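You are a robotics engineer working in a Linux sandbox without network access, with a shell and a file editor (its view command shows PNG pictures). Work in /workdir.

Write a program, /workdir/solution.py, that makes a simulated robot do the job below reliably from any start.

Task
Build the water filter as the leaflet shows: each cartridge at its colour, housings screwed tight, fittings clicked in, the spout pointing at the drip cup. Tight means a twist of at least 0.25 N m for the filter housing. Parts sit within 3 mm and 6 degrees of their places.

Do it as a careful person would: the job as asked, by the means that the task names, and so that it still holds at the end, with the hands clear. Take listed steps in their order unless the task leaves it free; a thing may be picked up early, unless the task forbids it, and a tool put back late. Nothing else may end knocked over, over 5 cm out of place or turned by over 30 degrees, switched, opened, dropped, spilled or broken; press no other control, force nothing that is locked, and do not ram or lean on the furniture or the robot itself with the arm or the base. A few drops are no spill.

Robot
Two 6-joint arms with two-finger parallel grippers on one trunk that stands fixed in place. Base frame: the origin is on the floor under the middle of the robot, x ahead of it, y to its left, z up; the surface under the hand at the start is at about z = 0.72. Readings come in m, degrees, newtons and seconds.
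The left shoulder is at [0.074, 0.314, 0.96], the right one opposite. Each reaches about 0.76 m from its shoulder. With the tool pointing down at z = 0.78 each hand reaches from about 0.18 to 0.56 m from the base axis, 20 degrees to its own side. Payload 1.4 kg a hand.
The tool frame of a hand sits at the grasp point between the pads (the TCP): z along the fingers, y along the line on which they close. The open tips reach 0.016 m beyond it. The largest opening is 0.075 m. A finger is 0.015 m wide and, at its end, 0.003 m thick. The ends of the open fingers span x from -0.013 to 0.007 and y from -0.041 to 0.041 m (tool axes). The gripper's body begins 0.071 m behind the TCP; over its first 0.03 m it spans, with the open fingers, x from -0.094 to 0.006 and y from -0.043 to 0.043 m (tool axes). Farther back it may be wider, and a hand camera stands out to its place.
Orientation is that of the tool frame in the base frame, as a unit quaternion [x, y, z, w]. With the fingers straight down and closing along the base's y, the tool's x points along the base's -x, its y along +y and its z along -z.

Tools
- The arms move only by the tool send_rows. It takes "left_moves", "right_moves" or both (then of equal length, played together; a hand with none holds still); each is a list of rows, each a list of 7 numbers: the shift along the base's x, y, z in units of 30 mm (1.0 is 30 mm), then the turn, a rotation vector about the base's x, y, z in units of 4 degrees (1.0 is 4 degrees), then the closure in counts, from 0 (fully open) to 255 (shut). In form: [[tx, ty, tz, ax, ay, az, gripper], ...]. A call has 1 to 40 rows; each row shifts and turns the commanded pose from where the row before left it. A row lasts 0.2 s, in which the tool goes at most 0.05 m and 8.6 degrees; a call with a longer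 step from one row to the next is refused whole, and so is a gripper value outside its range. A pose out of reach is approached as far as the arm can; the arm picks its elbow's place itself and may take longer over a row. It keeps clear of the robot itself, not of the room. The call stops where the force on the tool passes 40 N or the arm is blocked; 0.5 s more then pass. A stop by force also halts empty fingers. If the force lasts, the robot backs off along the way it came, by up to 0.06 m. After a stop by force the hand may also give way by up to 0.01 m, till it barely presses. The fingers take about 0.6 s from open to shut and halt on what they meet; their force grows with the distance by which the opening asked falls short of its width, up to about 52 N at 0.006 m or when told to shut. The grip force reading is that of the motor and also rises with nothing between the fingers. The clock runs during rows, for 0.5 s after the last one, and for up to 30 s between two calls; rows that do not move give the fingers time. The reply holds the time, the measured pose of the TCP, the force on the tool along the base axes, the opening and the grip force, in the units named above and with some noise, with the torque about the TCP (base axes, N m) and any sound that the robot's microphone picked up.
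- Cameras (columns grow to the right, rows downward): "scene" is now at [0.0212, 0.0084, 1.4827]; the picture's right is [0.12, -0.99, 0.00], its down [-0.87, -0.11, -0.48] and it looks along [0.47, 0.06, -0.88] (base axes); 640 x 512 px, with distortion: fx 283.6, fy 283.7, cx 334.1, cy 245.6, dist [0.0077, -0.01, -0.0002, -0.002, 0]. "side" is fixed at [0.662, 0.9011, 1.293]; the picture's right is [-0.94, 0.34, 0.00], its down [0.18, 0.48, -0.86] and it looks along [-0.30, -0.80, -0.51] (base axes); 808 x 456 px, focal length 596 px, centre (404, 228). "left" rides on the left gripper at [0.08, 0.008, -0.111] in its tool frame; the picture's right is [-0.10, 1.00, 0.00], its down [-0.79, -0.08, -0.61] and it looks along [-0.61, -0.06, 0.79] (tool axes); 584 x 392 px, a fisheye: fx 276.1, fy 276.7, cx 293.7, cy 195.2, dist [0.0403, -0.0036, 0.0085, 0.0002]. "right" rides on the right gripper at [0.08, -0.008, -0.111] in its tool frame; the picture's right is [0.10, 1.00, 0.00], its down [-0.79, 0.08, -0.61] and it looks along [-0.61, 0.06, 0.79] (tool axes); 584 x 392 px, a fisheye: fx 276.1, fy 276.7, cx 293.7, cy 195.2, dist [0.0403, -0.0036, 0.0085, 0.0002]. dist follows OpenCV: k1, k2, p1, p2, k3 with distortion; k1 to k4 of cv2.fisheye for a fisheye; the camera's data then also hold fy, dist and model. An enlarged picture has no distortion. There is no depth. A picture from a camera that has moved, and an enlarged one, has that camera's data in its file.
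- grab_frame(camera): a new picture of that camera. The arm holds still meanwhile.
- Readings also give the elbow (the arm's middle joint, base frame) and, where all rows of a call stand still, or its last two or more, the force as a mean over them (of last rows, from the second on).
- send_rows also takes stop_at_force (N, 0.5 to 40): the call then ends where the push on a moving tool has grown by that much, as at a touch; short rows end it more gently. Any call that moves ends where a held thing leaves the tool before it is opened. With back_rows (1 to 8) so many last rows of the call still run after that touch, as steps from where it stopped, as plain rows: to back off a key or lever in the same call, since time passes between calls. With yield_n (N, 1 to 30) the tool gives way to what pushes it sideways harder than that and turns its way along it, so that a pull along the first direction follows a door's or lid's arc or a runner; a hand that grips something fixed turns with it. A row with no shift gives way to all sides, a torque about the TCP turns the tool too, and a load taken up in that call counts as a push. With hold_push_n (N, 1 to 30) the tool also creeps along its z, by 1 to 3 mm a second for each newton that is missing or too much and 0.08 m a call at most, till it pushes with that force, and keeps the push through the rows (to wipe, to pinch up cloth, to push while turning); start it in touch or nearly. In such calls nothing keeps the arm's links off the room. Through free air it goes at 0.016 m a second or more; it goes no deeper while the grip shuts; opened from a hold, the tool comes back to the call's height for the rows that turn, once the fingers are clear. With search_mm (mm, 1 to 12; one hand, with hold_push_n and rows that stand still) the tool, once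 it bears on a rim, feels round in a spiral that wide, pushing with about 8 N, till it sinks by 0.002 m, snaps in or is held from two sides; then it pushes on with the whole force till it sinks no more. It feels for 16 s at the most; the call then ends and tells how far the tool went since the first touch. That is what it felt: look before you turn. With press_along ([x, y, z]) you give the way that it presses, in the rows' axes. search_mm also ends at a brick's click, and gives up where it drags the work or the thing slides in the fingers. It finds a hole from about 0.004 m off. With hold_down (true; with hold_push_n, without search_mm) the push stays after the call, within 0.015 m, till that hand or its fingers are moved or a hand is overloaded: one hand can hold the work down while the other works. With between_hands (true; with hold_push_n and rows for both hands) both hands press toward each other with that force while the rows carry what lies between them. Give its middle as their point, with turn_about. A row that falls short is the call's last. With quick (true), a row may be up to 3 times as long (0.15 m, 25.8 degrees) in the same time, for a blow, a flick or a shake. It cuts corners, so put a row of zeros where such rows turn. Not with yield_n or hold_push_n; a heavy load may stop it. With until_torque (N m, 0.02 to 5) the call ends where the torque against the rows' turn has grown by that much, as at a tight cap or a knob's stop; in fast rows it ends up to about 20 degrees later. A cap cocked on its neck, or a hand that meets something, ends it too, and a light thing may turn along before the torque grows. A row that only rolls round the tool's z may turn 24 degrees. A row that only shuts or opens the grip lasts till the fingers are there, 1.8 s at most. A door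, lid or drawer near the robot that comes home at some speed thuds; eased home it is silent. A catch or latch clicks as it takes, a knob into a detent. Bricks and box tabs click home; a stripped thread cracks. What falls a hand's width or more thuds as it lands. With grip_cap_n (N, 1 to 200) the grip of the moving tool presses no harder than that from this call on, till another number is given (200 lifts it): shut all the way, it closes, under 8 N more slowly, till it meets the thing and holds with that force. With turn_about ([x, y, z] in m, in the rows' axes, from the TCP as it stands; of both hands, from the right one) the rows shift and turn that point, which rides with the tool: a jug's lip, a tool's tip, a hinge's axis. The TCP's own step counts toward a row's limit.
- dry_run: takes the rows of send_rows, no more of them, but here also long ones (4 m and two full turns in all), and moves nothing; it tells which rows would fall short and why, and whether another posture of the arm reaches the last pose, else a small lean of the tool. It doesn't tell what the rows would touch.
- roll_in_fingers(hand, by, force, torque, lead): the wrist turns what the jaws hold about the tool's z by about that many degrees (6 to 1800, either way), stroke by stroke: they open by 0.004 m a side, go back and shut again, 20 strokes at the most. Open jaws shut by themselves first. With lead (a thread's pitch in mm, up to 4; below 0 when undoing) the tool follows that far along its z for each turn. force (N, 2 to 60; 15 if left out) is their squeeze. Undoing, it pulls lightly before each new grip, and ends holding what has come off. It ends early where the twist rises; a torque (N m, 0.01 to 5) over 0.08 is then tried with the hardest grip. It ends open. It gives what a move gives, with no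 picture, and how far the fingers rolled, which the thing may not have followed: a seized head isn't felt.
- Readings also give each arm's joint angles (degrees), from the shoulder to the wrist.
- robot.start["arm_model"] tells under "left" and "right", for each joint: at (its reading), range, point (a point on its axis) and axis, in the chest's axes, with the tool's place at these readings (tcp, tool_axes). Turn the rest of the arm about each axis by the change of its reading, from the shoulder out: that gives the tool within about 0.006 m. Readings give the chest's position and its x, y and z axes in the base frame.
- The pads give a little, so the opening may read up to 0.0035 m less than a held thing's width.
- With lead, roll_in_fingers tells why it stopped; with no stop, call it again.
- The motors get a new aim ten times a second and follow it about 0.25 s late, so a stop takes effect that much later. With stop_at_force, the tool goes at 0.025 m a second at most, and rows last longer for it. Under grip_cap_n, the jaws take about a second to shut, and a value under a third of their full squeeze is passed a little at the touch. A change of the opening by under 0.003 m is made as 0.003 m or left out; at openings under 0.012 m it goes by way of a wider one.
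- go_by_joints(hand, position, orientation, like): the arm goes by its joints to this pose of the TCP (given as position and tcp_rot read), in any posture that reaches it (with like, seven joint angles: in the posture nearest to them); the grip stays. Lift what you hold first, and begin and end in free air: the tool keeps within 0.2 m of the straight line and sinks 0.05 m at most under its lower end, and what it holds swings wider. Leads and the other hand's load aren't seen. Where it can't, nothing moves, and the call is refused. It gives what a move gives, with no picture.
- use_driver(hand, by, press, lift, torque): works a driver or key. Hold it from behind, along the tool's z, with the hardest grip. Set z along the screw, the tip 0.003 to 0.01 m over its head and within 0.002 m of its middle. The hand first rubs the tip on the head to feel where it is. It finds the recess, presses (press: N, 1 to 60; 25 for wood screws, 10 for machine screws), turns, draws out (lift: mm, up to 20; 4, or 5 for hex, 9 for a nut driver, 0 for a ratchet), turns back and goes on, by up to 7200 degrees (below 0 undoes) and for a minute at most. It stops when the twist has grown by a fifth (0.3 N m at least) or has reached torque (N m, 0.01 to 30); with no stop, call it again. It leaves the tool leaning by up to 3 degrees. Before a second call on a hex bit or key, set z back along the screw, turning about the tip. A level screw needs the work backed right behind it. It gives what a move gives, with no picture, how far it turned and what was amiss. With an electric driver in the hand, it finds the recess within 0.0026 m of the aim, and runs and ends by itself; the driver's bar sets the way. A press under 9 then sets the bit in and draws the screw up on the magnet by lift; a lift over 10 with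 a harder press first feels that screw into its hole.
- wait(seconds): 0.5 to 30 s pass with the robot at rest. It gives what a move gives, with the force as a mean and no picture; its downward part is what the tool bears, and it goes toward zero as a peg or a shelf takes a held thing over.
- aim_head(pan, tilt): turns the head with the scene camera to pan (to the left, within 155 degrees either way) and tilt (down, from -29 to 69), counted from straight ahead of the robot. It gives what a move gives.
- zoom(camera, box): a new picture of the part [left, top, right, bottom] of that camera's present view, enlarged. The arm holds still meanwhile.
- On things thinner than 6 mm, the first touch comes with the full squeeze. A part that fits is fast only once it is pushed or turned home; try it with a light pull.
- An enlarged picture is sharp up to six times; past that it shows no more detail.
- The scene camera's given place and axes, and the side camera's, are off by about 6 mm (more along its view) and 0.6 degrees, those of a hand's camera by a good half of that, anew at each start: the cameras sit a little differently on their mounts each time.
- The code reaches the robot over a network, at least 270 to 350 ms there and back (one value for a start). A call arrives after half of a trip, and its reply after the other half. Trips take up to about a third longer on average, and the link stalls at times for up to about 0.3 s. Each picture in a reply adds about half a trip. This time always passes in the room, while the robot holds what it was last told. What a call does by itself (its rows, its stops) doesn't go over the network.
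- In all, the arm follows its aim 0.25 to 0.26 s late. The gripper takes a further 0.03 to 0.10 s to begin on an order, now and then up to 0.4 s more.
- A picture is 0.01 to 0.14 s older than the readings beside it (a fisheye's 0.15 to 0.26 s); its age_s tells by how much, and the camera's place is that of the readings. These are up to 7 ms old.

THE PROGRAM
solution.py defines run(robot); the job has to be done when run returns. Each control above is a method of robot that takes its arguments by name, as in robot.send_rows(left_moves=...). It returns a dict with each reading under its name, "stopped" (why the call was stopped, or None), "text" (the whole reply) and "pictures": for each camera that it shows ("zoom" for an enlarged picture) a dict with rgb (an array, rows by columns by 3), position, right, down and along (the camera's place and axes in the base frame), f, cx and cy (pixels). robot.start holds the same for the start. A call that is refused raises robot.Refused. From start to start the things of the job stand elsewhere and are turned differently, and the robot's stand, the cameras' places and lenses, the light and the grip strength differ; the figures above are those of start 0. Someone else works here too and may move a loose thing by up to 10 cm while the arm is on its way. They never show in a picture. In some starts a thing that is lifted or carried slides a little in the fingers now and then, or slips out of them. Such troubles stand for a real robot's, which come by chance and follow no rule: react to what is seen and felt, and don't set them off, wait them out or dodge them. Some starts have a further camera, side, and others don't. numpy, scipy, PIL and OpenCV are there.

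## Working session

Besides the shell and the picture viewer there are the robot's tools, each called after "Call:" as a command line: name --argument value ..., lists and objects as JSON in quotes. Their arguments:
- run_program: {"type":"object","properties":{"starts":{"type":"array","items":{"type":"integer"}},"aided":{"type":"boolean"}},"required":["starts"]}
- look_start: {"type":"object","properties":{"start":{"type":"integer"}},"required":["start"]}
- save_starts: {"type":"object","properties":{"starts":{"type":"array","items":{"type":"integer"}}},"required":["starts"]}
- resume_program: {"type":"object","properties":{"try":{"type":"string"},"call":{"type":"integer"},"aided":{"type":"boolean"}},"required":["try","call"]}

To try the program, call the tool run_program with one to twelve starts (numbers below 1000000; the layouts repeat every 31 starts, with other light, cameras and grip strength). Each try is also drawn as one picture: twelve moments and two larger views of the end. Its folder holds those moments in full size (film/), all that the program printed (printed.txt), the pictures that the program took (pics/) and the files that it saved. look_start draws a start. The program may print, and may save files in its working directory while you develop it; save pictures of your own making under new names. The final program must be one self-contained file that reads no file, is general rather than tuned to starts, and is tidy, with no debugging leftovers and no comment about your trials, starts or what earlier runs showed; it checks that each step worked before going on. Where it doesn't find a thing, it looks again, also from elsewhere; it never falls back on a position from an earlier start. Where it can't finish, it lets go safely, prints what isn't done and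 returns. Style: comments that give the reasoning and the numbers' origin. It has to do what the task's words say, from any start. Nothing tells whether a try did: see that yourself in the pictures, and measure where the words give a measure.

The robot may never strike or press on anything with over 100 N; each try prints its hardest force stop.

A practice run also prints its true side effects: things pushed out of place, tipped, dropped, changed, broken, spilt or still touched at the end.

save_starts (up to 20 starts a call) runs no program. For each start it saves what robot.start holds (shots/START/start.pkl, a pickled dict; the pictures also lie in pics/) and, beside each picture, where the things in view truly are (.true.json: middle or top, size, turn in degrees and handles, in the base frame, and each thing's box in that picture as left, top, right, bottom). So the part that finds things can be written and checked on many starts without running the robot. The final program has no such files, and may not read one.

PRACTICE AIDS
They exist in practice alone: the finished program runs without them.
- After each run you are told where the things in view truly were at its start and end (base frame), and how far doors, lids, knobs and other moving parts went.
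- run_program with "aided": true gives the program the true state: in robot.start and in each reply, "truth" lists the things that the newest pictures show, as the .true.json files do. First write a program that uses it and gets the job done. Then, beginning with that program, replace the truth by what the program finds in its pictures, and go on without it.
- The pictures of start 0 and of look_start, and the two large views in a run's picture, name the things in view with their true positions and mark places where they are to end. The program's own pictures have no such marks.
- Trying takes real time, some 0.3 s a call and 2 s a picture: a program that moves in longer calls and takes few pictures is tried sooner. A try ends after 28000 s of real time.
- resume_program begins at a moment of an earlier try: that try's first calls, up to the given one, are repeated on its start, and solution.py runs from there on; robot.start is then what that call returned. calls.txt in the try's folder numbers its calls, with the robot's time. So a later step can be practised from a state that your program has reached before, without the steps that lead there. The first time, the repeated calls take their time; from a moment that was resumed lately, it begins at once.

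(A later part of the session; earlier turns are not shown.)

```bash
cd /workdir; cat src/d_shapes.py
```

```text
from b_kin import *
from c_fit import *

# ----------------------------------------------------------------------------------------------
# The things of the job. Sizes (mm) are those at which the edges meet close pictures of them.
# ----------------------------------------------------------------------------------------------
TABLE = 0.72
COLLAR_X, COLLAR_Y, DECK, COLLAR_TOP, POST_TOP = (-88, 0, 88), 30, 35.3, 52.9, 59.9
SOCKET_Y, SHELF, FRAME_X, FRAME_Y, FRAME_TOP = -49.9, 13.5, -37, -50.55, 18.6
SOCKETS = {"nipple": (-112, 32.05, 5.25), "spout": (45, 44.05, 6.25), "knob": (112, 32.05, 5.25)}  # x, top, bore
STEM, CAP_TOP, PIN_TOP, BLOCK_TOP = 14, 105, 115, 25.5


def base_shape():
    s = Shape(3, 20)
    for x, mix, colour in zip(COLLAR_X, (BLUE, DARK, ORANGE), (NAVY, BLACK, CLAY)):
        s.patch(x - 24, x + 24, -16.4, -3.3, DECK + 0.7, mix)
        s.paint(np.array([[x + u, v, DECK] for u in range(-18, 19, 4) for v in (-13, -10, -7)]), Z, colour)
        s.top_rim(20.95, COLLAR_TOP, -1, BRIGHT, BRIGHT, (x, COLLAR_Y))
        s.top_rim(3.64, POST_TOP, 1, NONE, BRIGHT, (x, COLLAR_Y))
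        s.drum(24.1, DECK, COLLAR_TOP, bore=20.8, at=(x, COLLAR_Y))
        s.drum(5, DECK, POST_TOP - 1, at=(x, COLLAR_Y))
    for x, top, bore in SOCKETS.values():
        s.top_rim(bore, top - 1, -1, BRIGHT, BRIGHT, (x, SOCKET_Y))
        s.top_rim(10.9, top, 1, ANY, BRIGHT, (x, SOCKET_Y))
        s.flank((x, SOCKET_Y, SHELF + 3), (x, SOCKET_Y, top), 10.9, 10.9, DARK)
        s.drum(10.9, SHELF, top - 1, at=(x, SOCKET_Y))
    s.spacing = 6
    s.line((-135, 79.6, 34), (135, 79.6, 34), Z, Y, BRIGHT)
    s.line((-135, -79.7, 12.9), (135, -79.7, 12.9), Z, -Y, BRIGHT)
    middle = np.array([FRAME_X, FRAME_Y, FRAME_TOP])
    for k in (1, -1):
        s.line((k * 139.5, -15, 34), (k * 139.5, 75, 34), Z, k * X, BRIGHT)
        s.line((k * 139.5, -75, 12.9), (k * 139.5, -25, 12.9), Z, k * X, BRIGHT)
        s.line(middle + (k * 40.1, -22, 0), middle + (k * 40.1, 22, 0), Z, -k * X, BRIGHT, BRIGHT, k * X)
        s.line(middle + (-36, k * 25.7, 0), middle + (36, k * 25.7, 0), Z, -k * Y, BRIGHT, BRIGHT, k * Y)
    s.paint(np.array([[x, y, z] for x in range(-130, 131, 20) for y, z in ((70, DECK), (-65, SHELF))]), Z, WHITE)
    s.box((-139, -20, 0), (139, 79, DECK))
    s.box((-139, -79, 0), (139, 0, SHELF - 1))
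    return s.close()


def ring_shape():
    s = Shape(2.5, 8)
    s.lathe(RED, (24.4, 3.15), (24.4, .85), (25.25, 0), (27.7, 0), (28.55, .85), (28.55, 3.15), (27.7, 4),
            (25.25, 4), (24.4, 3.15), (24.4, .85))
    s.drum(28.5, 0, 4, RUBBER, bore=24.4)
    return s.close()


def cartridge_shape(mix, colour):
    s = Shape(2.5)
    s.flank((0, 0, 7), (0, 0, 98), 18.2, 18.2, mix)
    s.band(18.2, 7, mix, 1)
    s.band(18.8, 97.9, mix, -1)
    s.top_rim(18.85, CAP_TOP, 1, ANY, ANY)
    s.rim(18.8, 0, (0, -1), (1, 0), ANY, NONE, (-1, 1))
    s.flank((0, 0, CAP_TOP + 1), (0, 0, PIN_TOP - 2), 4.85, 4.85, ANY)
    s.top_rim(3.7, PIN_TOP, 1, NONE, BRIGHT)
    s.drum(18, 0, 7)
    s.drum(18, 7, 98, colour)
    s.drum(18.7, 98, CAP_TOP, WHITE)
    s.drum(4.3, CAP_TOP, PIN_TOP)
    return s.close()


def disc_shape():
    s = Shape(2, 9)
    s.lathe(GREEN, (0, 0), (21.95, 0), (22.75, .8), (22.75, 9), (21.95, 9.8), (0, 9.8))
    s.top_rim(5.6, 9.3, -1, BRIGHT, BRIGHT)
    s.drum(22.75, 0, 9.3, LEAF, bore=5.6)
    return s.close()


def housing_shape():
    s = Shape(3, 14)
    s.lathe(BLUE, (24.8, 0), (28.65, 0), (28.65, 22.7), (26.7, 22.7))
    s.lathe(BLUE, (26.7, 24), (26.7, 110), (26.2, 119), (23.2, 125), (17, 129), (0, 130))
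    s.rim(24.8, 0, (0, -1), (-1, 0), NONE, BRIGHT, (1, 0))
    s.top_rim(28.65, 22.7, 1, NONE, BRIGHT)
    s.top_rim(24.85, 21.4, -1, BLUE, BLUE)
    s.drum(26.7, 22, 129, GLASS)
    s.pitch = 7
    s.drum(28.6, 0, 21.8, NAVY, bore=24.8)
    return s.close()


def cup_shape():
    s = Shape(2.5, stretch=(35.1, 20.6))
    s.lathe(DARK, (-5, 0), (1.2, 0), (2.55, .36), (3.55, 1.35), (3.9, 2.7), (3.9, 18.7), (3.35, 20), (2.05, 20.55),
            (-5, 20.55))
    for k in (1, -1):
        s.line((-33, k * 21.75, 20.05), (33, k * 21.75, 20.05), Z, -k * Y, BRIGHT, BRIGHT, k * Y)
        s.line((k * 36.6, -19, 20.05), (k * 36.6, 19, 20.05), Z, -k * X, BRIGHT, BRIGHT, k * X)
        s.box((-37, k * 23 - 1.4, 1), (37, k * 23 + 1.4, 19.5), BLACK)
        s.box((k * 37.6 - 1.4, -22.5, 1), (k * 37.6 + 1.4, 22.5, 19.5), BLACK)
    return s.close()


def grid_shape():
    s = Shape(4)
    bars = np.linspace(-33.06, 33.06, 8)
    for k in (1, -1):
        s.line((-35, k * 20.32, 12.66), (35, k * 20.32, 12.66), Z, k * Y, BRIGHT, BRIGHT, -k * Y)
        s.line((k * 2.7, -8, 26), (k * 2.7, 8, 26), Z, k * X, NONE, BRIGHT, -k * X)
        for x in bars:
            s.line((x + k * 1.88, -16, 12.66), (x + k * 1.88, 16, 12.66), Z, k * X, BRIGHT, BRIGHT, -k * X)
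        for x in bars[:-1]:
            s.line((x + 3, k * 16.3, 12.66), (x + 6.4, k * 16.3, 12.66), Z, -k * Y, BRIGHT, BRIGHT, k * Y)
    s.box((-35, -20.3, 0), (35, 20.3, 12.66), METAL)
    s.box((-2.7, -9, 12.66), (2.7, 9, 25.7))
    return s.close()


def stem(s, r):
    """The stem of a fitting; its shoulder is the fitting's origin."""
    s.lathe(ANY, (0, -STEM), (r - 1, -STEM), (r, 1 - STEM), (r, -0.5))
    s.drum(r - 0.3, 0.3 - STEM, 0, METAL)


def knob_shape():
    s = Shape(1.5, 7)
    stem(s, 5)
    s.lathe(BLUE, (5, 0), (13.93, 0), (13.93, 18.9), (11.6, 22.2), (0, 22.2))
    s.drum(13.93, 0, 18.9, NAVY)
    s.drum(11.6, 18.9, 22.2, NAVY)
    return s.close()


def nipple_shape():
    s = Shape(1.5, 6)
    stem(s, 5)
    s.lathe(YELLOW, (5, 0), (10, 0), (10, 21.5), (5.8, 24), (5.8, 31), (6.95, 31.01), (4.75, 38), (0, 38))
    s.drum(10, 0, 21.5, BRASS)
    s.drum(5.3, 21.5, 38, BRASS)
    return s.close()


def spout_shape():
    """The outlet lies along x."""
    s = Shape(2.5)
    stem(s, 6)
    bend = [(28.4 - 28.4 * np.cos(a), 0, 85 + 28.4 * np.sin(a)) for a in np.linspace(0, np.pi, 13)]
    path = [(0, 0, 20)] + bend + [(56.8, 0, 70)]
    for p, q in zip(path, path[1:]):
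        s.flank(p, q, 4.9, 4.9, ANY)
    s.top_rim(10, 18, 1, ANY, ANY)
    s.flank((0, 0, 1), (0, 0, 18), 10, 10, ANY)
    s.rim(10, 0, (0, -1), (1, 0), ANY, NONE, (-1, 1))
    s.drum(10, 0, 18, METAL)
    s.drum(4.9, 18, 88, METAL)
    s.drum(4.9, 70, 88, METAL, at=(56.8, 0))
    for p in bend[1::2]:
        s.box(np.subtract(p, 3.5), np.add(p, 3.5), METAL)
    return s.close()


def block_shape():
    s = Shape(5)
    for k in (1, -1):
        s.line((-97.8, k * 20, BLOCK_TOP), (97.8, k * 20, BLOCK_TOP), Z, k * Y, ANY, BRIGHT, -k * Y)
        s.line((k * 97.8, -20, BLOCK_TOP), (k * 97.8, 20, BLOCK_TOP), Z, k * X, ORANGE, BRIGHT, -k * X)
        s.top_rim(5.55, BLOCK_TOP, -1, BRIGHT, BRIGHT, (k * 75, 0))
    s.outline_box(97.8, 25.5, 0, 4, ORANGE)
    s.box((-97.8, -20, 0), (97.8, 20, BLOCK_TOP), WOOD)
    s.box((-97.8, -25.5, 0), (97.8, 25.5, 4))
    return s.close()


def rack_shape():
    s = Shape(6)
    s.outline_box(124, 17.5, 0, 4, ORANGE)
    s.box((-124, -17.5, 0), (124, 17.5, 4), WOOD)
    for k in (1, -1):
        s.patch(-124, 124, 12 * k - 3, 12 * k + 3, 12, BRIGHT)
        s.box((-124, 12 * k - 3, 4), (124, 12 * k + 3, 12))
    return s.close()


def finger_shape(opening):
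    """Edges of the fingers that their own camera sees, in the tool frame."""
    s = Shape(1.5)
    h, face = opening / MM / 2 + 0.3, (0.6, 0, -0.8)
    for k in (1, -1):
        for p, q, inner in (((-9.1, 0, 13), (-32.1, 0, -20), k * Y), ((5.6, 3.23, 12), (7.6, 5.52, -10), -k * Y),
                            ((7.6, 9.49, -22), (8.6, 16.78, -42), -k * Y), ((5, 0.8, 16), (5, 2.05, 16), -Z)):
            s.line(*((x, k * (h + y), z) for x, y, z in (p, q)), face, face, NONE, DARK, inner)
    s.box((-30, -1, -60), (-28, 1, -58))
    return s.close()


# Grips are poses of the TCP in the thing's frame. The pads' place that takes the thing lies at the
# very tip for low things and deeper for tall ones, which need a long line of contact.
TIP, PAD = np.array([-1.5, 0, 11]) * MM, np.array([-4, 0, 1]) * MM


class Grip:
    def __init__(self, point, width, lean, bearing=0, anchor=TIP, cost=0.0):
        R = attitude(bearing * DEG, lean * DEG)
        self.T = pose(R, np.multiply(point, MM) - R @ anchor)
        self.width, self.cost = width * MM, cost


def low_grips(x, y, z, width, bearing=0, cost=0.0):
    """Grips at any useful lean whose fingertips reach down to height z."""
    return [Grip((x, y, z + 5 * np.cos(lean * DEG) + 6 * abs(np.sin(lean * DEG))), width, lean, bearing, cost=cost)
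            for lean in range(-20, 61, 10)]


def side_grips(heights, width, anchor, least):
    """Grips across a round thing that stands or lies. Leans under `least` only serve to move it
    about, since the camera would not see past the thing to where it is to go."""
    return [Grip((0, 0, z), width, lean, anchor=anchor, cost=max(0, (least + 20 - lean) / 30) if lean >= least else np.inf)
            for z in heights for lean in (*range(-130, -49, 10), *range(-20, 131, 10))]


def standing(height=0.0):
    return pose(None, Z * height * MM)


def lying(radius):
    return pose(spin(1, np.pi / 2), Z * radius * MM)


class Kind:
    """rests: the ways it can lie on the table; turns: how many turns about its z look alike."""

    def __init__(self, name, shape, rests, turns=1, grips=(), squeeze=0.0, weight=0.1):
        self.name, self.shape, self.rests, self.grips, self.squeeze = name, shape, rests, grips, squeeze
        self.turns = poses(spin(2, np.arange(turns) * 2 * np.pi / turns), np.zeros(3))
        self.round, self.weight = turns == ROUND, weight


ROUND = 36
BASE = Kind("base", base_shape(), [standing(0.7)])
BLOCK = Kind("block", block_shape(), [standing()], 2)
RACK = Kind("rack", rack_shape(), [standing()], 2)
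# A ring squashes at the lightest squeeze across it, so it is taken by its wall.
RING = Kind("seal ring", ring_shape(), [standing(12), standing()], ROUND,
            low_grips(0, 26.5, 0.7, 4.1) + low_grips(0, -26.5, 0.7, 4.1), 20)
CARTRIDGES = [Kind(name + " cartridge", cartridge_shape(mix, colour), [standing(), lying(18.7)], ROUND,
                   side_grips((60, 80), 36, PAD, 30), 25, 1.0)
              for name, mix, colour in (("sediment", BLUE, NAVY), ("carbon", DARK, BLACK), ("ceramic", ORANGE, CLAY))]
DISC = Kind("spacer disc", disc_shape(), [standing()], ROUND, low_grips(0, 0, 2, 45.5), 20)
HOUSING = Kind("housing", housing_shape(), [standing(), lying(29)], ROUND,
               side_grips((75, 100), 53.4, PAD, 40), 25, 1.0)
CUP = Kind("drip cup", cup_shape(), [standing()], 2,
           low_grips(0, 0, 9, 49) + low_grips(0, 22.9, 8, 3.2, cost=0.3) + low_grips(0, -22.9, 8, 3.2, cost=0.3)
           + low_grips(37.5, 0, 8, 3.2, 90, 0.3) + low_grips(-37.5, 0, 8, 3.2, 90, 0.3), 12)
GRID = Kind("drip grid", grid_shape(), [standing()], 2,
            low_grips(0, 0, 15, 5.4, 90) + low_grips(0, 0, 15, 18, cost=0.4), 20)
KNOB = Kind("knob", knob_shape(), [lying(13.93)], ROUND, side_grips([11], 27.9, TIP, 20), 40)
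NIPPLE = Kind("inlet nipple", nipple_shape(), [lying(10)], ROUND,
              side_grips([13], 20, TIP, 20), 40)
SPOUT = Kind("spout", spout_shape(), [], 1,
             [Grip((0, 0, 75), 9.8, lean, bearing, PAD) for lean in range(-20, 71, 10) for bearing in (0, 180)], 50)
```

```bash
cd /workdir; cat src/e_arm.py src/f_world.py
```

```text
from d_shapes import *

# ----------------------------------------------------------------------------------------------
# One arm: its calibration, its camera and its motion
# ----------------------------------------------------------------------------------------------
OPEN = 0.075
# Corners of a finger (tool frame, mm, y from its pad), to blank it out of pictures.
FINGER = np.array([[6, 0, 17], [-8, 0, 17], [6, 4, 17], [-8, 4, 17], [-39, 0, -19], [9, 0, -54], [9, 21, -44],
                   [-60, 0, -40], [-50, 20, -42]])
# How far a joint's aim must lead it before it moves; the shoulder's grows with the weight on it.
DEAD_BAND = np.array([0.22, 0.45, 0.55, 0.55, 0.5, 0.45]) * DEG
DEAD_BAND_PER_NM = np.array([0, 0.05, 0.02, 0, 0, 0]) * DEG
STIFFNESS = np.array([80, 80, 80, 20, 10, 10.0])    # N m for a radian of lead
# What the readings miss, with the size to expect: joint offsets, sag per N m, gear play, the place
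# of the arm's foot, and the place of the hand on the wrist.
OFFSET, SAG, PLAY, FOOT, WRIST = (slice(6 * k, 6 * k + 6) for k in range(5))
ERROR_MEAN = np.r_[np.zeros(6), [0, .05, .03, .25, .3, .05], [.2, .05, .03, .04, .09, .05], np.zeros(12)] * DEG
ERROR_SIZE = np.r_[np.array([1, .7, 1, 2, 2, 2, .01, .04, .15, .25, .3, .2] + [.04] * 6) * DEG,
                   [4 * MM] * 3, [.7 * DEG] * 3, [.7 * MM] * 3, [.3 * DEG] * 3]


def camera_pose(picture):
    axes = np.array([picture["right"], picture["down"], picture["along"]]).T
    return pose(Rotation.from_matrix(axes).as_matrix(), picture["position"])


def about(point, origin):
    """Matrix that restates a nudge about `origin` as a nudge about `point`."""
    M = np.eye(6)
    M[:3, 3:] = -skew(point - origin)
    return M


class Arm:
    """Poses are true ones in the room unless they are called nominal; q are the motors' angles."""

    def __init__(self, robot, hand):
        self.robot, self.hand = robot, hand
        start = robot.start
        model = start["arm_model"][hand]
        tool = pose(Rotation.from_matrix(np.array(model["tool_axes"]).T).as_matrix(),
                    np.add(model["tcp"], start["chest position"]))
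        self.lens = {k: start["pictures"][hand][k] for k in ("f", "fy", "cx", "cy", "dist")}
        self.frame = np.array(start["pictures"][hand]["rgb"].shape[1::-1])
        self.nominal_mount = inv(tool) @ camera_pose(start["pictures"][hand])
        self.mount = self.nominal_mount         # the camera in the tool frame
        self.error, self.error_cov = ERROR_MEAN.copy(), np.diag(ERROR_SIZE ** 2)
        self.aim = backward(hand, tool)
        self.closure = 0.0
        self.side = np.zeros(6)         # the side of its play that each gear rests on
        self.q = self.aim
        # The lead that holds the arm in place: six steady parts, and the weight in the hand (N).
        self.bias, self.bias_cov = np.zeros(7), np.diag(np.r_[[0.15 * DEG] * 6, 0] ** 2)
        self.heard = ""
        self.held, self.in_hand = None, np.eye(4)       # the thing in the fingers, in the tool frame
        self.read(start)

    # ---- what the readings say

    def read(self, reply):
        """Takes in a reply. The joint readings are coarse, so the tool's pose refines them."""
        hand, s = self.hand, SIDE[self.hand]
        a = reply[hand + "_joint angles"]
        q = np.array([-s * a[0], a[1], a[3] - 90, a[4], s * (a[5] - 90), -s * a[6]]) * DEG
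        T = pose(Rotation.from_quat(reply[hand + "_tcp_rot"]).as_matrix(), reply[hand + "_position"])
        weights = 1 / np.r_[[0.1 * MM] * 3, [0.06 * DEG] * 3, [0.04 * DEG] * 6]
        rows = np.vstack([jacobian(hand, q, T[:3, 3]), np.eye(6)]) * weights[:, None]
        q += np.linalg.lstsq(rows, np.r_[difference(T, forward(hand, q)), np.zeros(6)] * weights)[0]
        self.side = np.clip(self.side - (q - self.q) / (0.25 * DEG), -1, 1)
        self.q = q
        self.force = np.array(reply[hand + "_force"])
        self.torque = np.array(reply[hand + "_ft_torque"])
        self.opening = reply[hand + "_opening"]
        self.squeeze = reply[hand + "_finger_force"]

    def slack(self, q, side):
        """How far each link stands from its motor."""
        e = self.error
        return e[OFFSET] + e[SAG] * weight_torques(self.hand, q) + e[PLAY] * side

    @property
    def foot(self):
        there = pose(None, waist(self.hand))
        return nudged(there, self.error[FOOT]) @ inv(there)

    @property
    def wrist(self):
        return nudged(np.eye(4), self.error[WRIST])

    def tcp_at(self, q, side=0):
        return self.foot @ forward(self.hand, q + self.slack(q, side)) @ self.wrist

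    @property
    def tcp(self):
        return self.tcp_at(self.q, self.side)

    def links_for(self, T):
        return backward(self.hand, inv(self.foot) @ T @ inv(self.wrist))

    @property
    def usual_slack(self):
        return self.slack(np.array([0, 20, 0, 50, 0, 0]) * DEG, 0)

    def joints_for(self, T):
        """Motor angles for a stack of poses, good to a few tenths of a degree."""
        return self.links_for(T) - self.usual_slack

    def exact_joints_for(self, T, side=0):
        links = self.links_for(T)
        return links - self.slack(links - self.error[OFFSET], side)

    def error_jacobian(self, q, side, point):
        """Nudge about a point that each error gives to what the hand sees."""
        links = q + self.slack(q, side)
        J = jacobian(self.hand, links, apply(inv(self.foot), point))
        T = self.foot @ forward(self.hand, links)
        return np.hstack([J, J * weight_torques(self.hand, q), J * side, about(point, waist(self.hand)),
                          about(point, T[:3, 3]) @ np.kron(np.eye(2), T[:3, :3])])

    def doubt(self, point):
        """Covariance of where this hand's camera sees a thing at a point."""
        J = self.error_jacobian(self.q, self.side, point)
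        M = about(point, self.tcp[:3, 3])
        return J @ self.error_cov @ J.T + M @ spread(0.5 * MM, 0.15 * DEG) @ M.T

    # ---- the camera

    def window(self, points):
        """The box of the fisheye picture whose enlargement covers the points."""
        c = apply(inv(self.tcp @ self.mount), points)
        xy = np.clip(c[:, :2] / np.maximum(c[:, 2:], 0.02), -1.7, 1.7)
        low, high = xy.min(0), xy.max(0)
        middle, half = (low + high) / 2, max((high - low).max() / 2, 0.18)
        lens = self.lens
        K = np.array([[lens["f"], 0, lens["cx"]], [0, lens["fy"], lens["cy"]], [0, 0, 1]])
        dist = np.array(lens["dist"], float)
        # The enlargement is the square round the undistorted box, so a flat box sets it. One that
        # is held back by the picture's edge is widened until the square takes everything in.
        for _ in range(12):
            ends = cv2.fisheye.distortPoints(np.array([[middle - [half, 0], middle + [half, 0]]]), K, dist)[0]
            left, right = np.clip(ends[:, 0], [0, 40], [self.frame[0] - 40, self.frame[0]])
            row = np.clip(ends[:, 1].mean(), 10, self.frame[1] - 10)
            got = cv2.fisheye.undistortPoints(np.array([[[left, row], [right, row]]]), K, dist)[0]
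            if got[:, 1].mean() - (got[1, 0] - got[0, 0]) / 2 < low[1] + 0.02:
                break
            half *= 1.1
        return [float(v) for v in (left, row - 10, right, row + 10)]

    def shoot(self, points):
        """An enlarged picture that takes in the points."""
        picture = self.robot.zoom(camera=self.hand, box=self.window(points))["pictures"]["zoom"]
        q = backward(self.hand, camera_pose(picture) @ inv(self.nominal_mount))
        view = View(picture, self.tcp_at(q, self.side) @ self.mount)
        view.q, view.side = q, self.side
        for k in (1, -1):
            corners = (FINGER * [1, k, 1] + Y * k * self.opening / 2 / MM) * MM
            pixels = view.project(apply(view.T @ inv(self.mount), corners))
            cv2.fillConvexPoly(view.free, cv2.convexHull(pixels.astype(np.int32)), 0)
        view.free = cv2.erode(view.free, np.ones((7, 7), np.uint8))
        return view

    def find_fingers(self):
        """Where the camera sits on the hand, from a picture of the open fingers."""
        view = self.shoot(apply(self.tcp, [[0, -.065, -.03], [0, .065, -.03], [0, 0, .025]]))
        view.free[:] = 1
        tcp = view.T @ inv(self.nominal_mount)
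        M = about(tcp[:3, 3], view.eye)
        found = fit(view, finger_shape(self.opening), tcp, M @ spread(3.5 * MM, 0.4 * DEG) @ M.T)
        if found.support > 0.75:
            self.mount = inv(found.T) @ view.T
        return found.support > 0.75

    # ---- motion

    def send(self, aims, **options):
        """Sends the motors through a list of aims. Returns why it stopped early, if it did."""
        for first in range(0, len(aims), 40):
            part = np.array([self.aim] + list(aims[first:first + 40]))
            T = forward(self.hand, part)
            rows = [[*(difference(b, a) / np.repeat([30 * MM, 4 * DEG], 3)).tolist(), self.closure]
                    for a, b in zip(T, T[1:])]
            reply = self.robot.send_rows(**{self.hand + "_moves": rows}, **options)
            self.read(reply)
            self.aim = part[-1]
            self.heard += reply["text"]
            if reply["stopped"] or "out of reach" in reply["text"]:
                self.aim = self.q       # a call that ends early leaves the aim where the arm is
                return reply["stopped"] or "out of reach"
        return None

    def paced(self, corners, speed):
        """Aims along a joint path that starts and ends gently, at most `speed` (m/s) fast."""
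        corners = np.array([self.aim] + list(corners))
        fine = np.concatenate([np.linspace(a, b, 12, endpoint=False) for a, b in zip(corners, corners[1:])]
                              + [corners[-1:]])
        T = forward(self.hand, fine)
        shift = np.linalg.norm(np.diff(T[:, :3, 3], axis=0), axis=1)
        turn = Rotation.from_matrix(T[1:, :3, :3] @ T[:-1, :3, :3].transpose(0, 2, 1)).magnitude()
        # A row lasts 0.2 s and may go 0.05 m and 8.6 degrees.
        rows = np.r_[0, np.cumsum(np.maximum(shift / (0.2 * speed), turn / min(7 * DEG, speed * 0.75)) + 1e-9)]
        steps = np.ones(int(np.ceil(rows[-1])) + (2 if rows[-1] > 2 else 0))
        if len(steps) > 4:
            steps[[0, 1, -2, -1]] = 0.33, 0.67, 0.67, 0.33
        marks = np.cumsum(steps) / steps.sum() * rows[-1]
        return np.stack([np.interp(marks, rows, fine[:, j]) for j in range(6)], 1)

    def dead_band(self, q):
        return DEAD_BAND + DEAD_BAND_PER_NM * np.abs(weight_torques(self.hand, q))

    def lead_for(self, q, wrench, point=None):
        """The lead with which the joints exert a force and a torque at a point (the TCP if none)."""
        point = forward(self.hand, q)[:3, 3] if point is None else point
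        return jacobian(self.hand, q, point).T @ wrench / STIFFNESS

    def bias_rows(self, q):
        return np.column_stack([np.eye(6), self.lead_for(q, np.eye(6)[2])])

    def follow(self, corners, speed=0.18, **options):
        """Goes through joint angles, each aim led by the friction that its joint has to overcome."""
        aims, before = [], self.q
        lead = self.aim - self.q - self.bias_rows(before) @ self.bias
        for q in corners:
            way = q - before
            lead = lead + (np.sign(way) * self.dead_band(q) - lead) * np.clip(np.abs(way) / (0.15 * DEG), 0, 1)
            aims += [p + lead + self.bias_rows(p) @ self.bias for p in ([q] if aims else [before, q])]
            before = q
        return self.send(self.paced(aims, speed), **options)

    def line(self, T, start=None):
        """Joint angles along the straight way to a pose."""
        start = self.tcp if start is None else start
        d = difference(T, start)
        n = int(max(norm(d[:3]) / 0.015, norm(d[3:]) / (5 * DEG))) + 1
        side = -np.sign(self.exact_joints_for(T) - self.q)
        return [self.exact_joints_for(nudged(start, d * k / n), side) for k in range(1, n + 1)]

    def glide(self, T, speed=0.08, **options):
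        return self.follow(self.line(T), speed, **options)

    def shake(self, path, **options):
        """Goes through poses, one a row, while the aims swing across the dead band and then die away.

        Friction would stop the tool up to 8 mm short; shaken, it lands within 1 mm, and a part that
        is held slips into its hole from about 2 mm off."""
        joints = [self.exact_joints_for(T) for T in path]
        sizes = [2.5] * len(joints) + [2, 1.6, 1.3, 1, 0.5, 0]
        joints += joints[-1:] * 6
        swing = self.dead_band(self.q) * [1, -1, 1, -1, -1, 1]      # signs that keep the tool quiet
        stopped = self.send([q + self.bias_rows(q) @ self.bias + swing * size * (-1) ** (len(sizes) - k)
                             for k, (q, size) in enumerate(zip(joints, sizes))], **options)
        self.side = np.zeros(6)
        return stopped

    def ease_to(self, T, pace=4 * MM):
        """A shaken move along a straight line, by `pace` a row."""
        start = self.tcp
        d = difference(T, start)
        n = int(np.clip(max(norm(d[:3]) / pace, norm(d[3:]) / (2 * DEG)), 2, 30))
        return self.shake([nudged(start, d * min(k / n, 1)) for k in range(1, n + 3)])

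    def land(self, T):
        """Eases to a pose in free air and learns the bias from where that ends (a Kalman step)."""
        stopped = self.ease_to(T)
        H, P = self.bias_rows(self.q), self.bias_cov + np.diag(np.r_[[0.05 * DEG] * 6, 0] ** 2)
        gain = P @ H.T @ inv(H @ P @ H.T + np.eye(6) * (0.12 * DEG) ** 2)
        miss = self.exact_joints_for(T) - self.q
        if not stopped and np.abs(miss).max() < 3 * DEG:
            self.bias, self.bias_cov = self.bias + gain @ miss, P - gain @ H @ P
        return stopped

    def hold(self, thing):
        """Notes that a thing is in the fingers now, or none."""
        self.held = thing
        self.bias[6], self.bias_cov[6], self.bias_cov[:, 6] = 0, 0, 0
        if thing:
            self.in_hand = inv(self.tcp) @ thing.T
            self.bias[6] = thing.kind.weight
            self.bias_cov[6, 6] = (0.1 + 0.5 * thing.kind.weight) ** 2

    def grip(self, width, **options):
        """Asks for an opening and waits for the fingers."""
        self.closure = float(np.clip(255 * (1 - width / OPEN), 0, 255))
        return self.send([self.aim], **options)


def calibrate(arm, sightings, base, base_free):
    """Fits the arm's errors so that all its sightings of the base agree. Returns the base's pose,
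    which is fitted along (flat on the table) if it is free."""
    flat = -np.eye(6)[:, [0, 1, 5]] * base_free
    for _ in range(4):
        total = np.diag(np.r_[ERROR_SIZE, 0.1, 0.1, 0.5] ** -2.0)
        pull = np.r_[(ERROR_MEAN - arm.error) / ERROR_SIZE ** 2, np.zeros(3)]
        for q, side, seen, cov in sightings:
            tcp = arm.tcp_at(q, side)
            miss = difference(tcp @ arm.mount @ seen, base)
            J = np.hstack([arm.error_jacobian(q, side, base[:3, 3]), flat])
            M = about(base[:3, 3], tcp[:3, 3])
            weight = inv(cov + M @ spread(0.4 * MM, 0.1 * DEG) @ M.T)
            total += J.T @ weight @ J
            pull -= J.T @ weight @ miss
        step = np.linalg.solve(total, pull)
        arm.error = arm.error + step[:-3]
        base = nudged(base, -flat @ step[-3:])
    arm.error_cov = inv(total)[:-3, :-3]
    return base
from e_arm import *
from scipy.sparse.csgraph import dijkstra

# ----------------------------------------------------------------------------------------------
# What stands where, and ways for an arm that keep clear of it
# ----------------------------------------------------------------------------------------------
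# The hand as balls (tool frame, mm): centre, radius, and the gap to other things at which it starts
# to feel cramped. Fingertips are placed by sight; the body's shape and place are known less well.
FINGER_BALLS = np.array([[x, y, z, r, margin] for z, xs, y, r, margin in (
    (14.5, (-5.5, 3.5), 1.5, 1.5, 2), (6, (-12, -4, 4), 2.2, 2.2, 2.5), (-6, (-22, -10, 3), 4, 4, 3),
    (-21, (-33, -16, 1), 7, 7, 4), (-38, (-48, -26, -4), 12, 12, 5), (-57, (-84, -58, -32, -6), 14, 14, 6))
    for x in xs])
BODY_BALLS = np.array([[x, y, -72, 17, 7] for x in (-80, -45, -10) for y in (-31, 0, 31)]
                      + [[-44, 0, z, 31, 9] for z in (-105, -135, -165)]
                      + [[-84, 0, -97, 18, 9], [-100, 0, -170, 37, 10], [5, 0, -127, 15, 8], [38, 0, -127, 14, 8],
                         [83, -9, -124, 24, 8], [83, 9, -124, 24, 8]])
# Balls of 40 mm along the links, as shares of the way from one joint to the next.
LINK_BALLS = [(1, 0.6), (2, 0), (2, 0.25), (2, 0.5), (2, 0.75), (3, 0), (3, 0.6)]
RADII, MARGINS = np.r_[FINGER_BALLS, FINGER_BALLS, BODY_BALLS, [[0, 0, 0, 40, 12]] * len(LINK_BALLS)][:, 3:].T * MM
FAR = 0.08      # gaps wider than this are all the same


def balls(arm, q, opening):
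    """The tool's poses and the centres of the arm's balls for a stack of motor angles."""
    T, places, _ = chain(arm.hand, q + arm.usual_slack)
    finger = FINGER_BALLS[:, :3] * MM + Y * np.broadcast_to(opening, len(q))[:, None, None] / 2
    body = np.broadcast_to(BODY_BALLS[:, :3] * MM, (len(q), len(BODY_BALLS), 3))
    hand = np.concatenate([finger, finger * [1, -1, 1], body], 1) @ T[:, :3, :3].transpose(0, 2, 1)
    links = np.stack([places[:, j] + share * (places[:, j + 1] - places[:, j]) for j, share in LINK_BALLS], 1)
    return arm.foot @ T, apply(arm.foot, np.concatenate([hand + T[:, None, :3, 3], links], 1))


def joint_room(q):
    """How far the joints are from the ends of their ranges; negative if out of reach."""
    return np.nan_to_num(np.minimum(q - LOW, HIGH - q), nan=-1.0).min(-1)


class Thing:
    def __init__(self, kind, T):
        self.kind, self.shape, self.T = kind, kind.shape, T

    @property
    def centre(self):
        return apply(self.T, self.shape.centre)

    @property
    def corners(self):
        return apply(self.T, self.shape.corners)


def obstacle(low, high, T=np.eye(4)):
    """A plain box (m)."""
    shape = Shape()
    shape.box(np.divide(low, MM), np.divide(high, MM))
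    return Thing(Kind("obstacle", shape.close(), []), T)


class World:
    def __init__(self):
        self.things = []
        self.screens = []       # parts of the room that can hide things
        self.room = [obstacle((-1, -1, 0), (2, 2, TABLE)), obstacle((-0.1, -0.45, 0.79), (0.165, 0.45, 0.845))]
        # Each arm waits folded up on its own side while the other works.
        self.idle = {hand: obstacle((0, 0.31 * -s - 0.08, 1.0), (0.33, 0.31 * -s + 0.08, 1.4))
                     for hand, s in SIDE.items()}

    def distances(self, points, things):
        flat = points.reshape(-1, 3)
        nearest = np.full(len(flat), FAR)
        x, y, z = np.ascontiguousarray(flat.T)
        for thing in things:
            corners = thing.corners
            low, high = corners.min(0) - FAR, corners.max(0) + FAR
            near = np.flatnonzero((z < high[2]) & (x > low[0]) & (x < high[0]) & (y > low[1]) & (y < high[1]))
            if len(near):
                nearest[near] = np.minimum(nearest[near], thing.shape.distance(apply(inv(thing.T), flat[near])))
        return nearest.reshape(points.shape[:-1])

    def ease(self, arm, q, opening):
        """Gaps round the arm and what it holds, in units of the gap that feels cramped: one row for
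        each posture, one column for each ball."""
        T, centres = balls(arm, q, opening)
        things = [t for t in self.things if t is not arm.held] + self.room + self.screens + [self.idle[arm.hand]]
        ease = (self.distances(centres, things) - RADII) / MARGINS
        if arm.held is None:
            return ease
        skin = arm.held.shape.skin
        skin = apply(arm.in_hand, skin[::len(skin) // 60 + 1, :3])
        load = self.distances(skin @ T[:, :3, :3].transpose(0, 2, 1) + T[:, None, :3, 3], things)
        return np.hstack([ease, load / (7 * MM)])

    def stance_costs(self, arm, T, opening, rise):
        """How awkward it is to bring the hand straight down by `rise` to each of a stack of poses."""
        opening, rise = np.broadcast_to(opening, len(T)), np.broadcast_to(rise, len(T))
        q = np.stack([arm.joints_for(poses(T[:, :3, :3], T[:, :3, 3] + Z * share * rise[:, None]))
                      for share in (0, 0.5, 1)])
        room = joint_room(q).min(0)
        cost = np.where(room > 1.5 * DEG, np.exp(-np.maximum(room, 0) / (7 * DEG)), np.inf)
        tips = np.r_[MARGINS < 3.5 * MM]
        for level, weight in zip(q, (1, 0.3, 0.3)):
            live = np.flatnonzero(np.isfinite(cost))
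            if len(live):
                ease = self.ease(arm, level[live], opening[live])[:, :len(tips)]
                tip, body = ease[:, tips].min(1), ease[:, ~tips].min(1)
                cost[live] += np.where((tip > 0) & (body > 0.3), weight * (np.exp(-tip) + 3 * np.exp(-body)), np.inf)
        return cost

    def route(self, arm, goal):
        """Joint angles that lead to the goal, one straight leg after another; None if none is found.

        The legs of a random road map are checked only when the shortest way wants them."""
        draw = np.random.default_rng(1)
        levers = np.array([0.45, 0.45, 0.4, 0.25, 0.2, 0.1])
        ends = np.array([arm.q, goal])
        tight = self.ease(arm, ends, arm.opening).min(1)

        def leg_cost(a, b):
            span = norm((nodes[a] - nodes[b]) * levers)
            along = np.linspace(0, 1, int(span / 0.012) + 3)
            ease = self.ease(arm, nodes[a] + along[:, None] * (nodes[b] - nodes[a]), arm.opening).min(1)
            # A moving arm strays from its path, so it needs wide gaps, save where it starts and ends.
            needed = np.full(len(along), 1.6)
            for end, way in ((a, along), (b, 1 - along)):
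                if end < 2:
                    needed = np.minimum(needed, tight[end] - 0.3 + way * span / 0.03)
            return np.inf if np.any(ease < needed) else 0.1 + span * (1 + 20 * np.exp(-ease).mean())

        for count in (20, 60, 150):
            raised = [arm.joints_for(shifted(T, Z * up - back * unit((T[:3, 3] - waist(arm.hand)) * [1, 1, 0])))
                      for T in map(arm.tcp_at, ends) for up in (0.04, 0.09, 0.15) for back in (0, 0.4 * up, up)]
            blend = ends[0] + draw.uniform(0, 1, (8 * count, 1)) * (ends[1] - ends[0])
            blend += draw.normal([0, -10, 0, 0, 0, 0], np.sqrt(count) * np.array([3, 4, 4, 4, 3, 3]), blend.shape) * DEG
            nodes = np.vstack([raised, blend])
            nodes = nodes[joint_room(nodes) > 2 * DEG]
            nodes = np.vstack([ends, nodes[self.ease(arm, nodes, arm.opening).min(1) > 2.2][:count + 18]])
            costs = 0.1 + np.linalg.norm((nodes[:, None] - nodes) * levers, axis=2)
            checked = set()
            while len(checked) < 400:
                total, before = dijkstra(np.where(np.isfinite(costs), costs, 0), indices=1, return_predecessors=True)
                if not np.isfinite(total[0]):
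                    break
                path = [0]
                while path[-1] != 1:
                    path.append(before[path[-1]])
                fresh = [leg for leg in zip(path, path[1:]) if frozenset(leg) not in checked]
                if not fresh:
                    return nodes[path[1:]]
                for a, b in fresh:
                    checked.add(frozenset((a, b)))
                    costs[a, b] = costs[b, a] = leg_cost(a, b)
        return None
```

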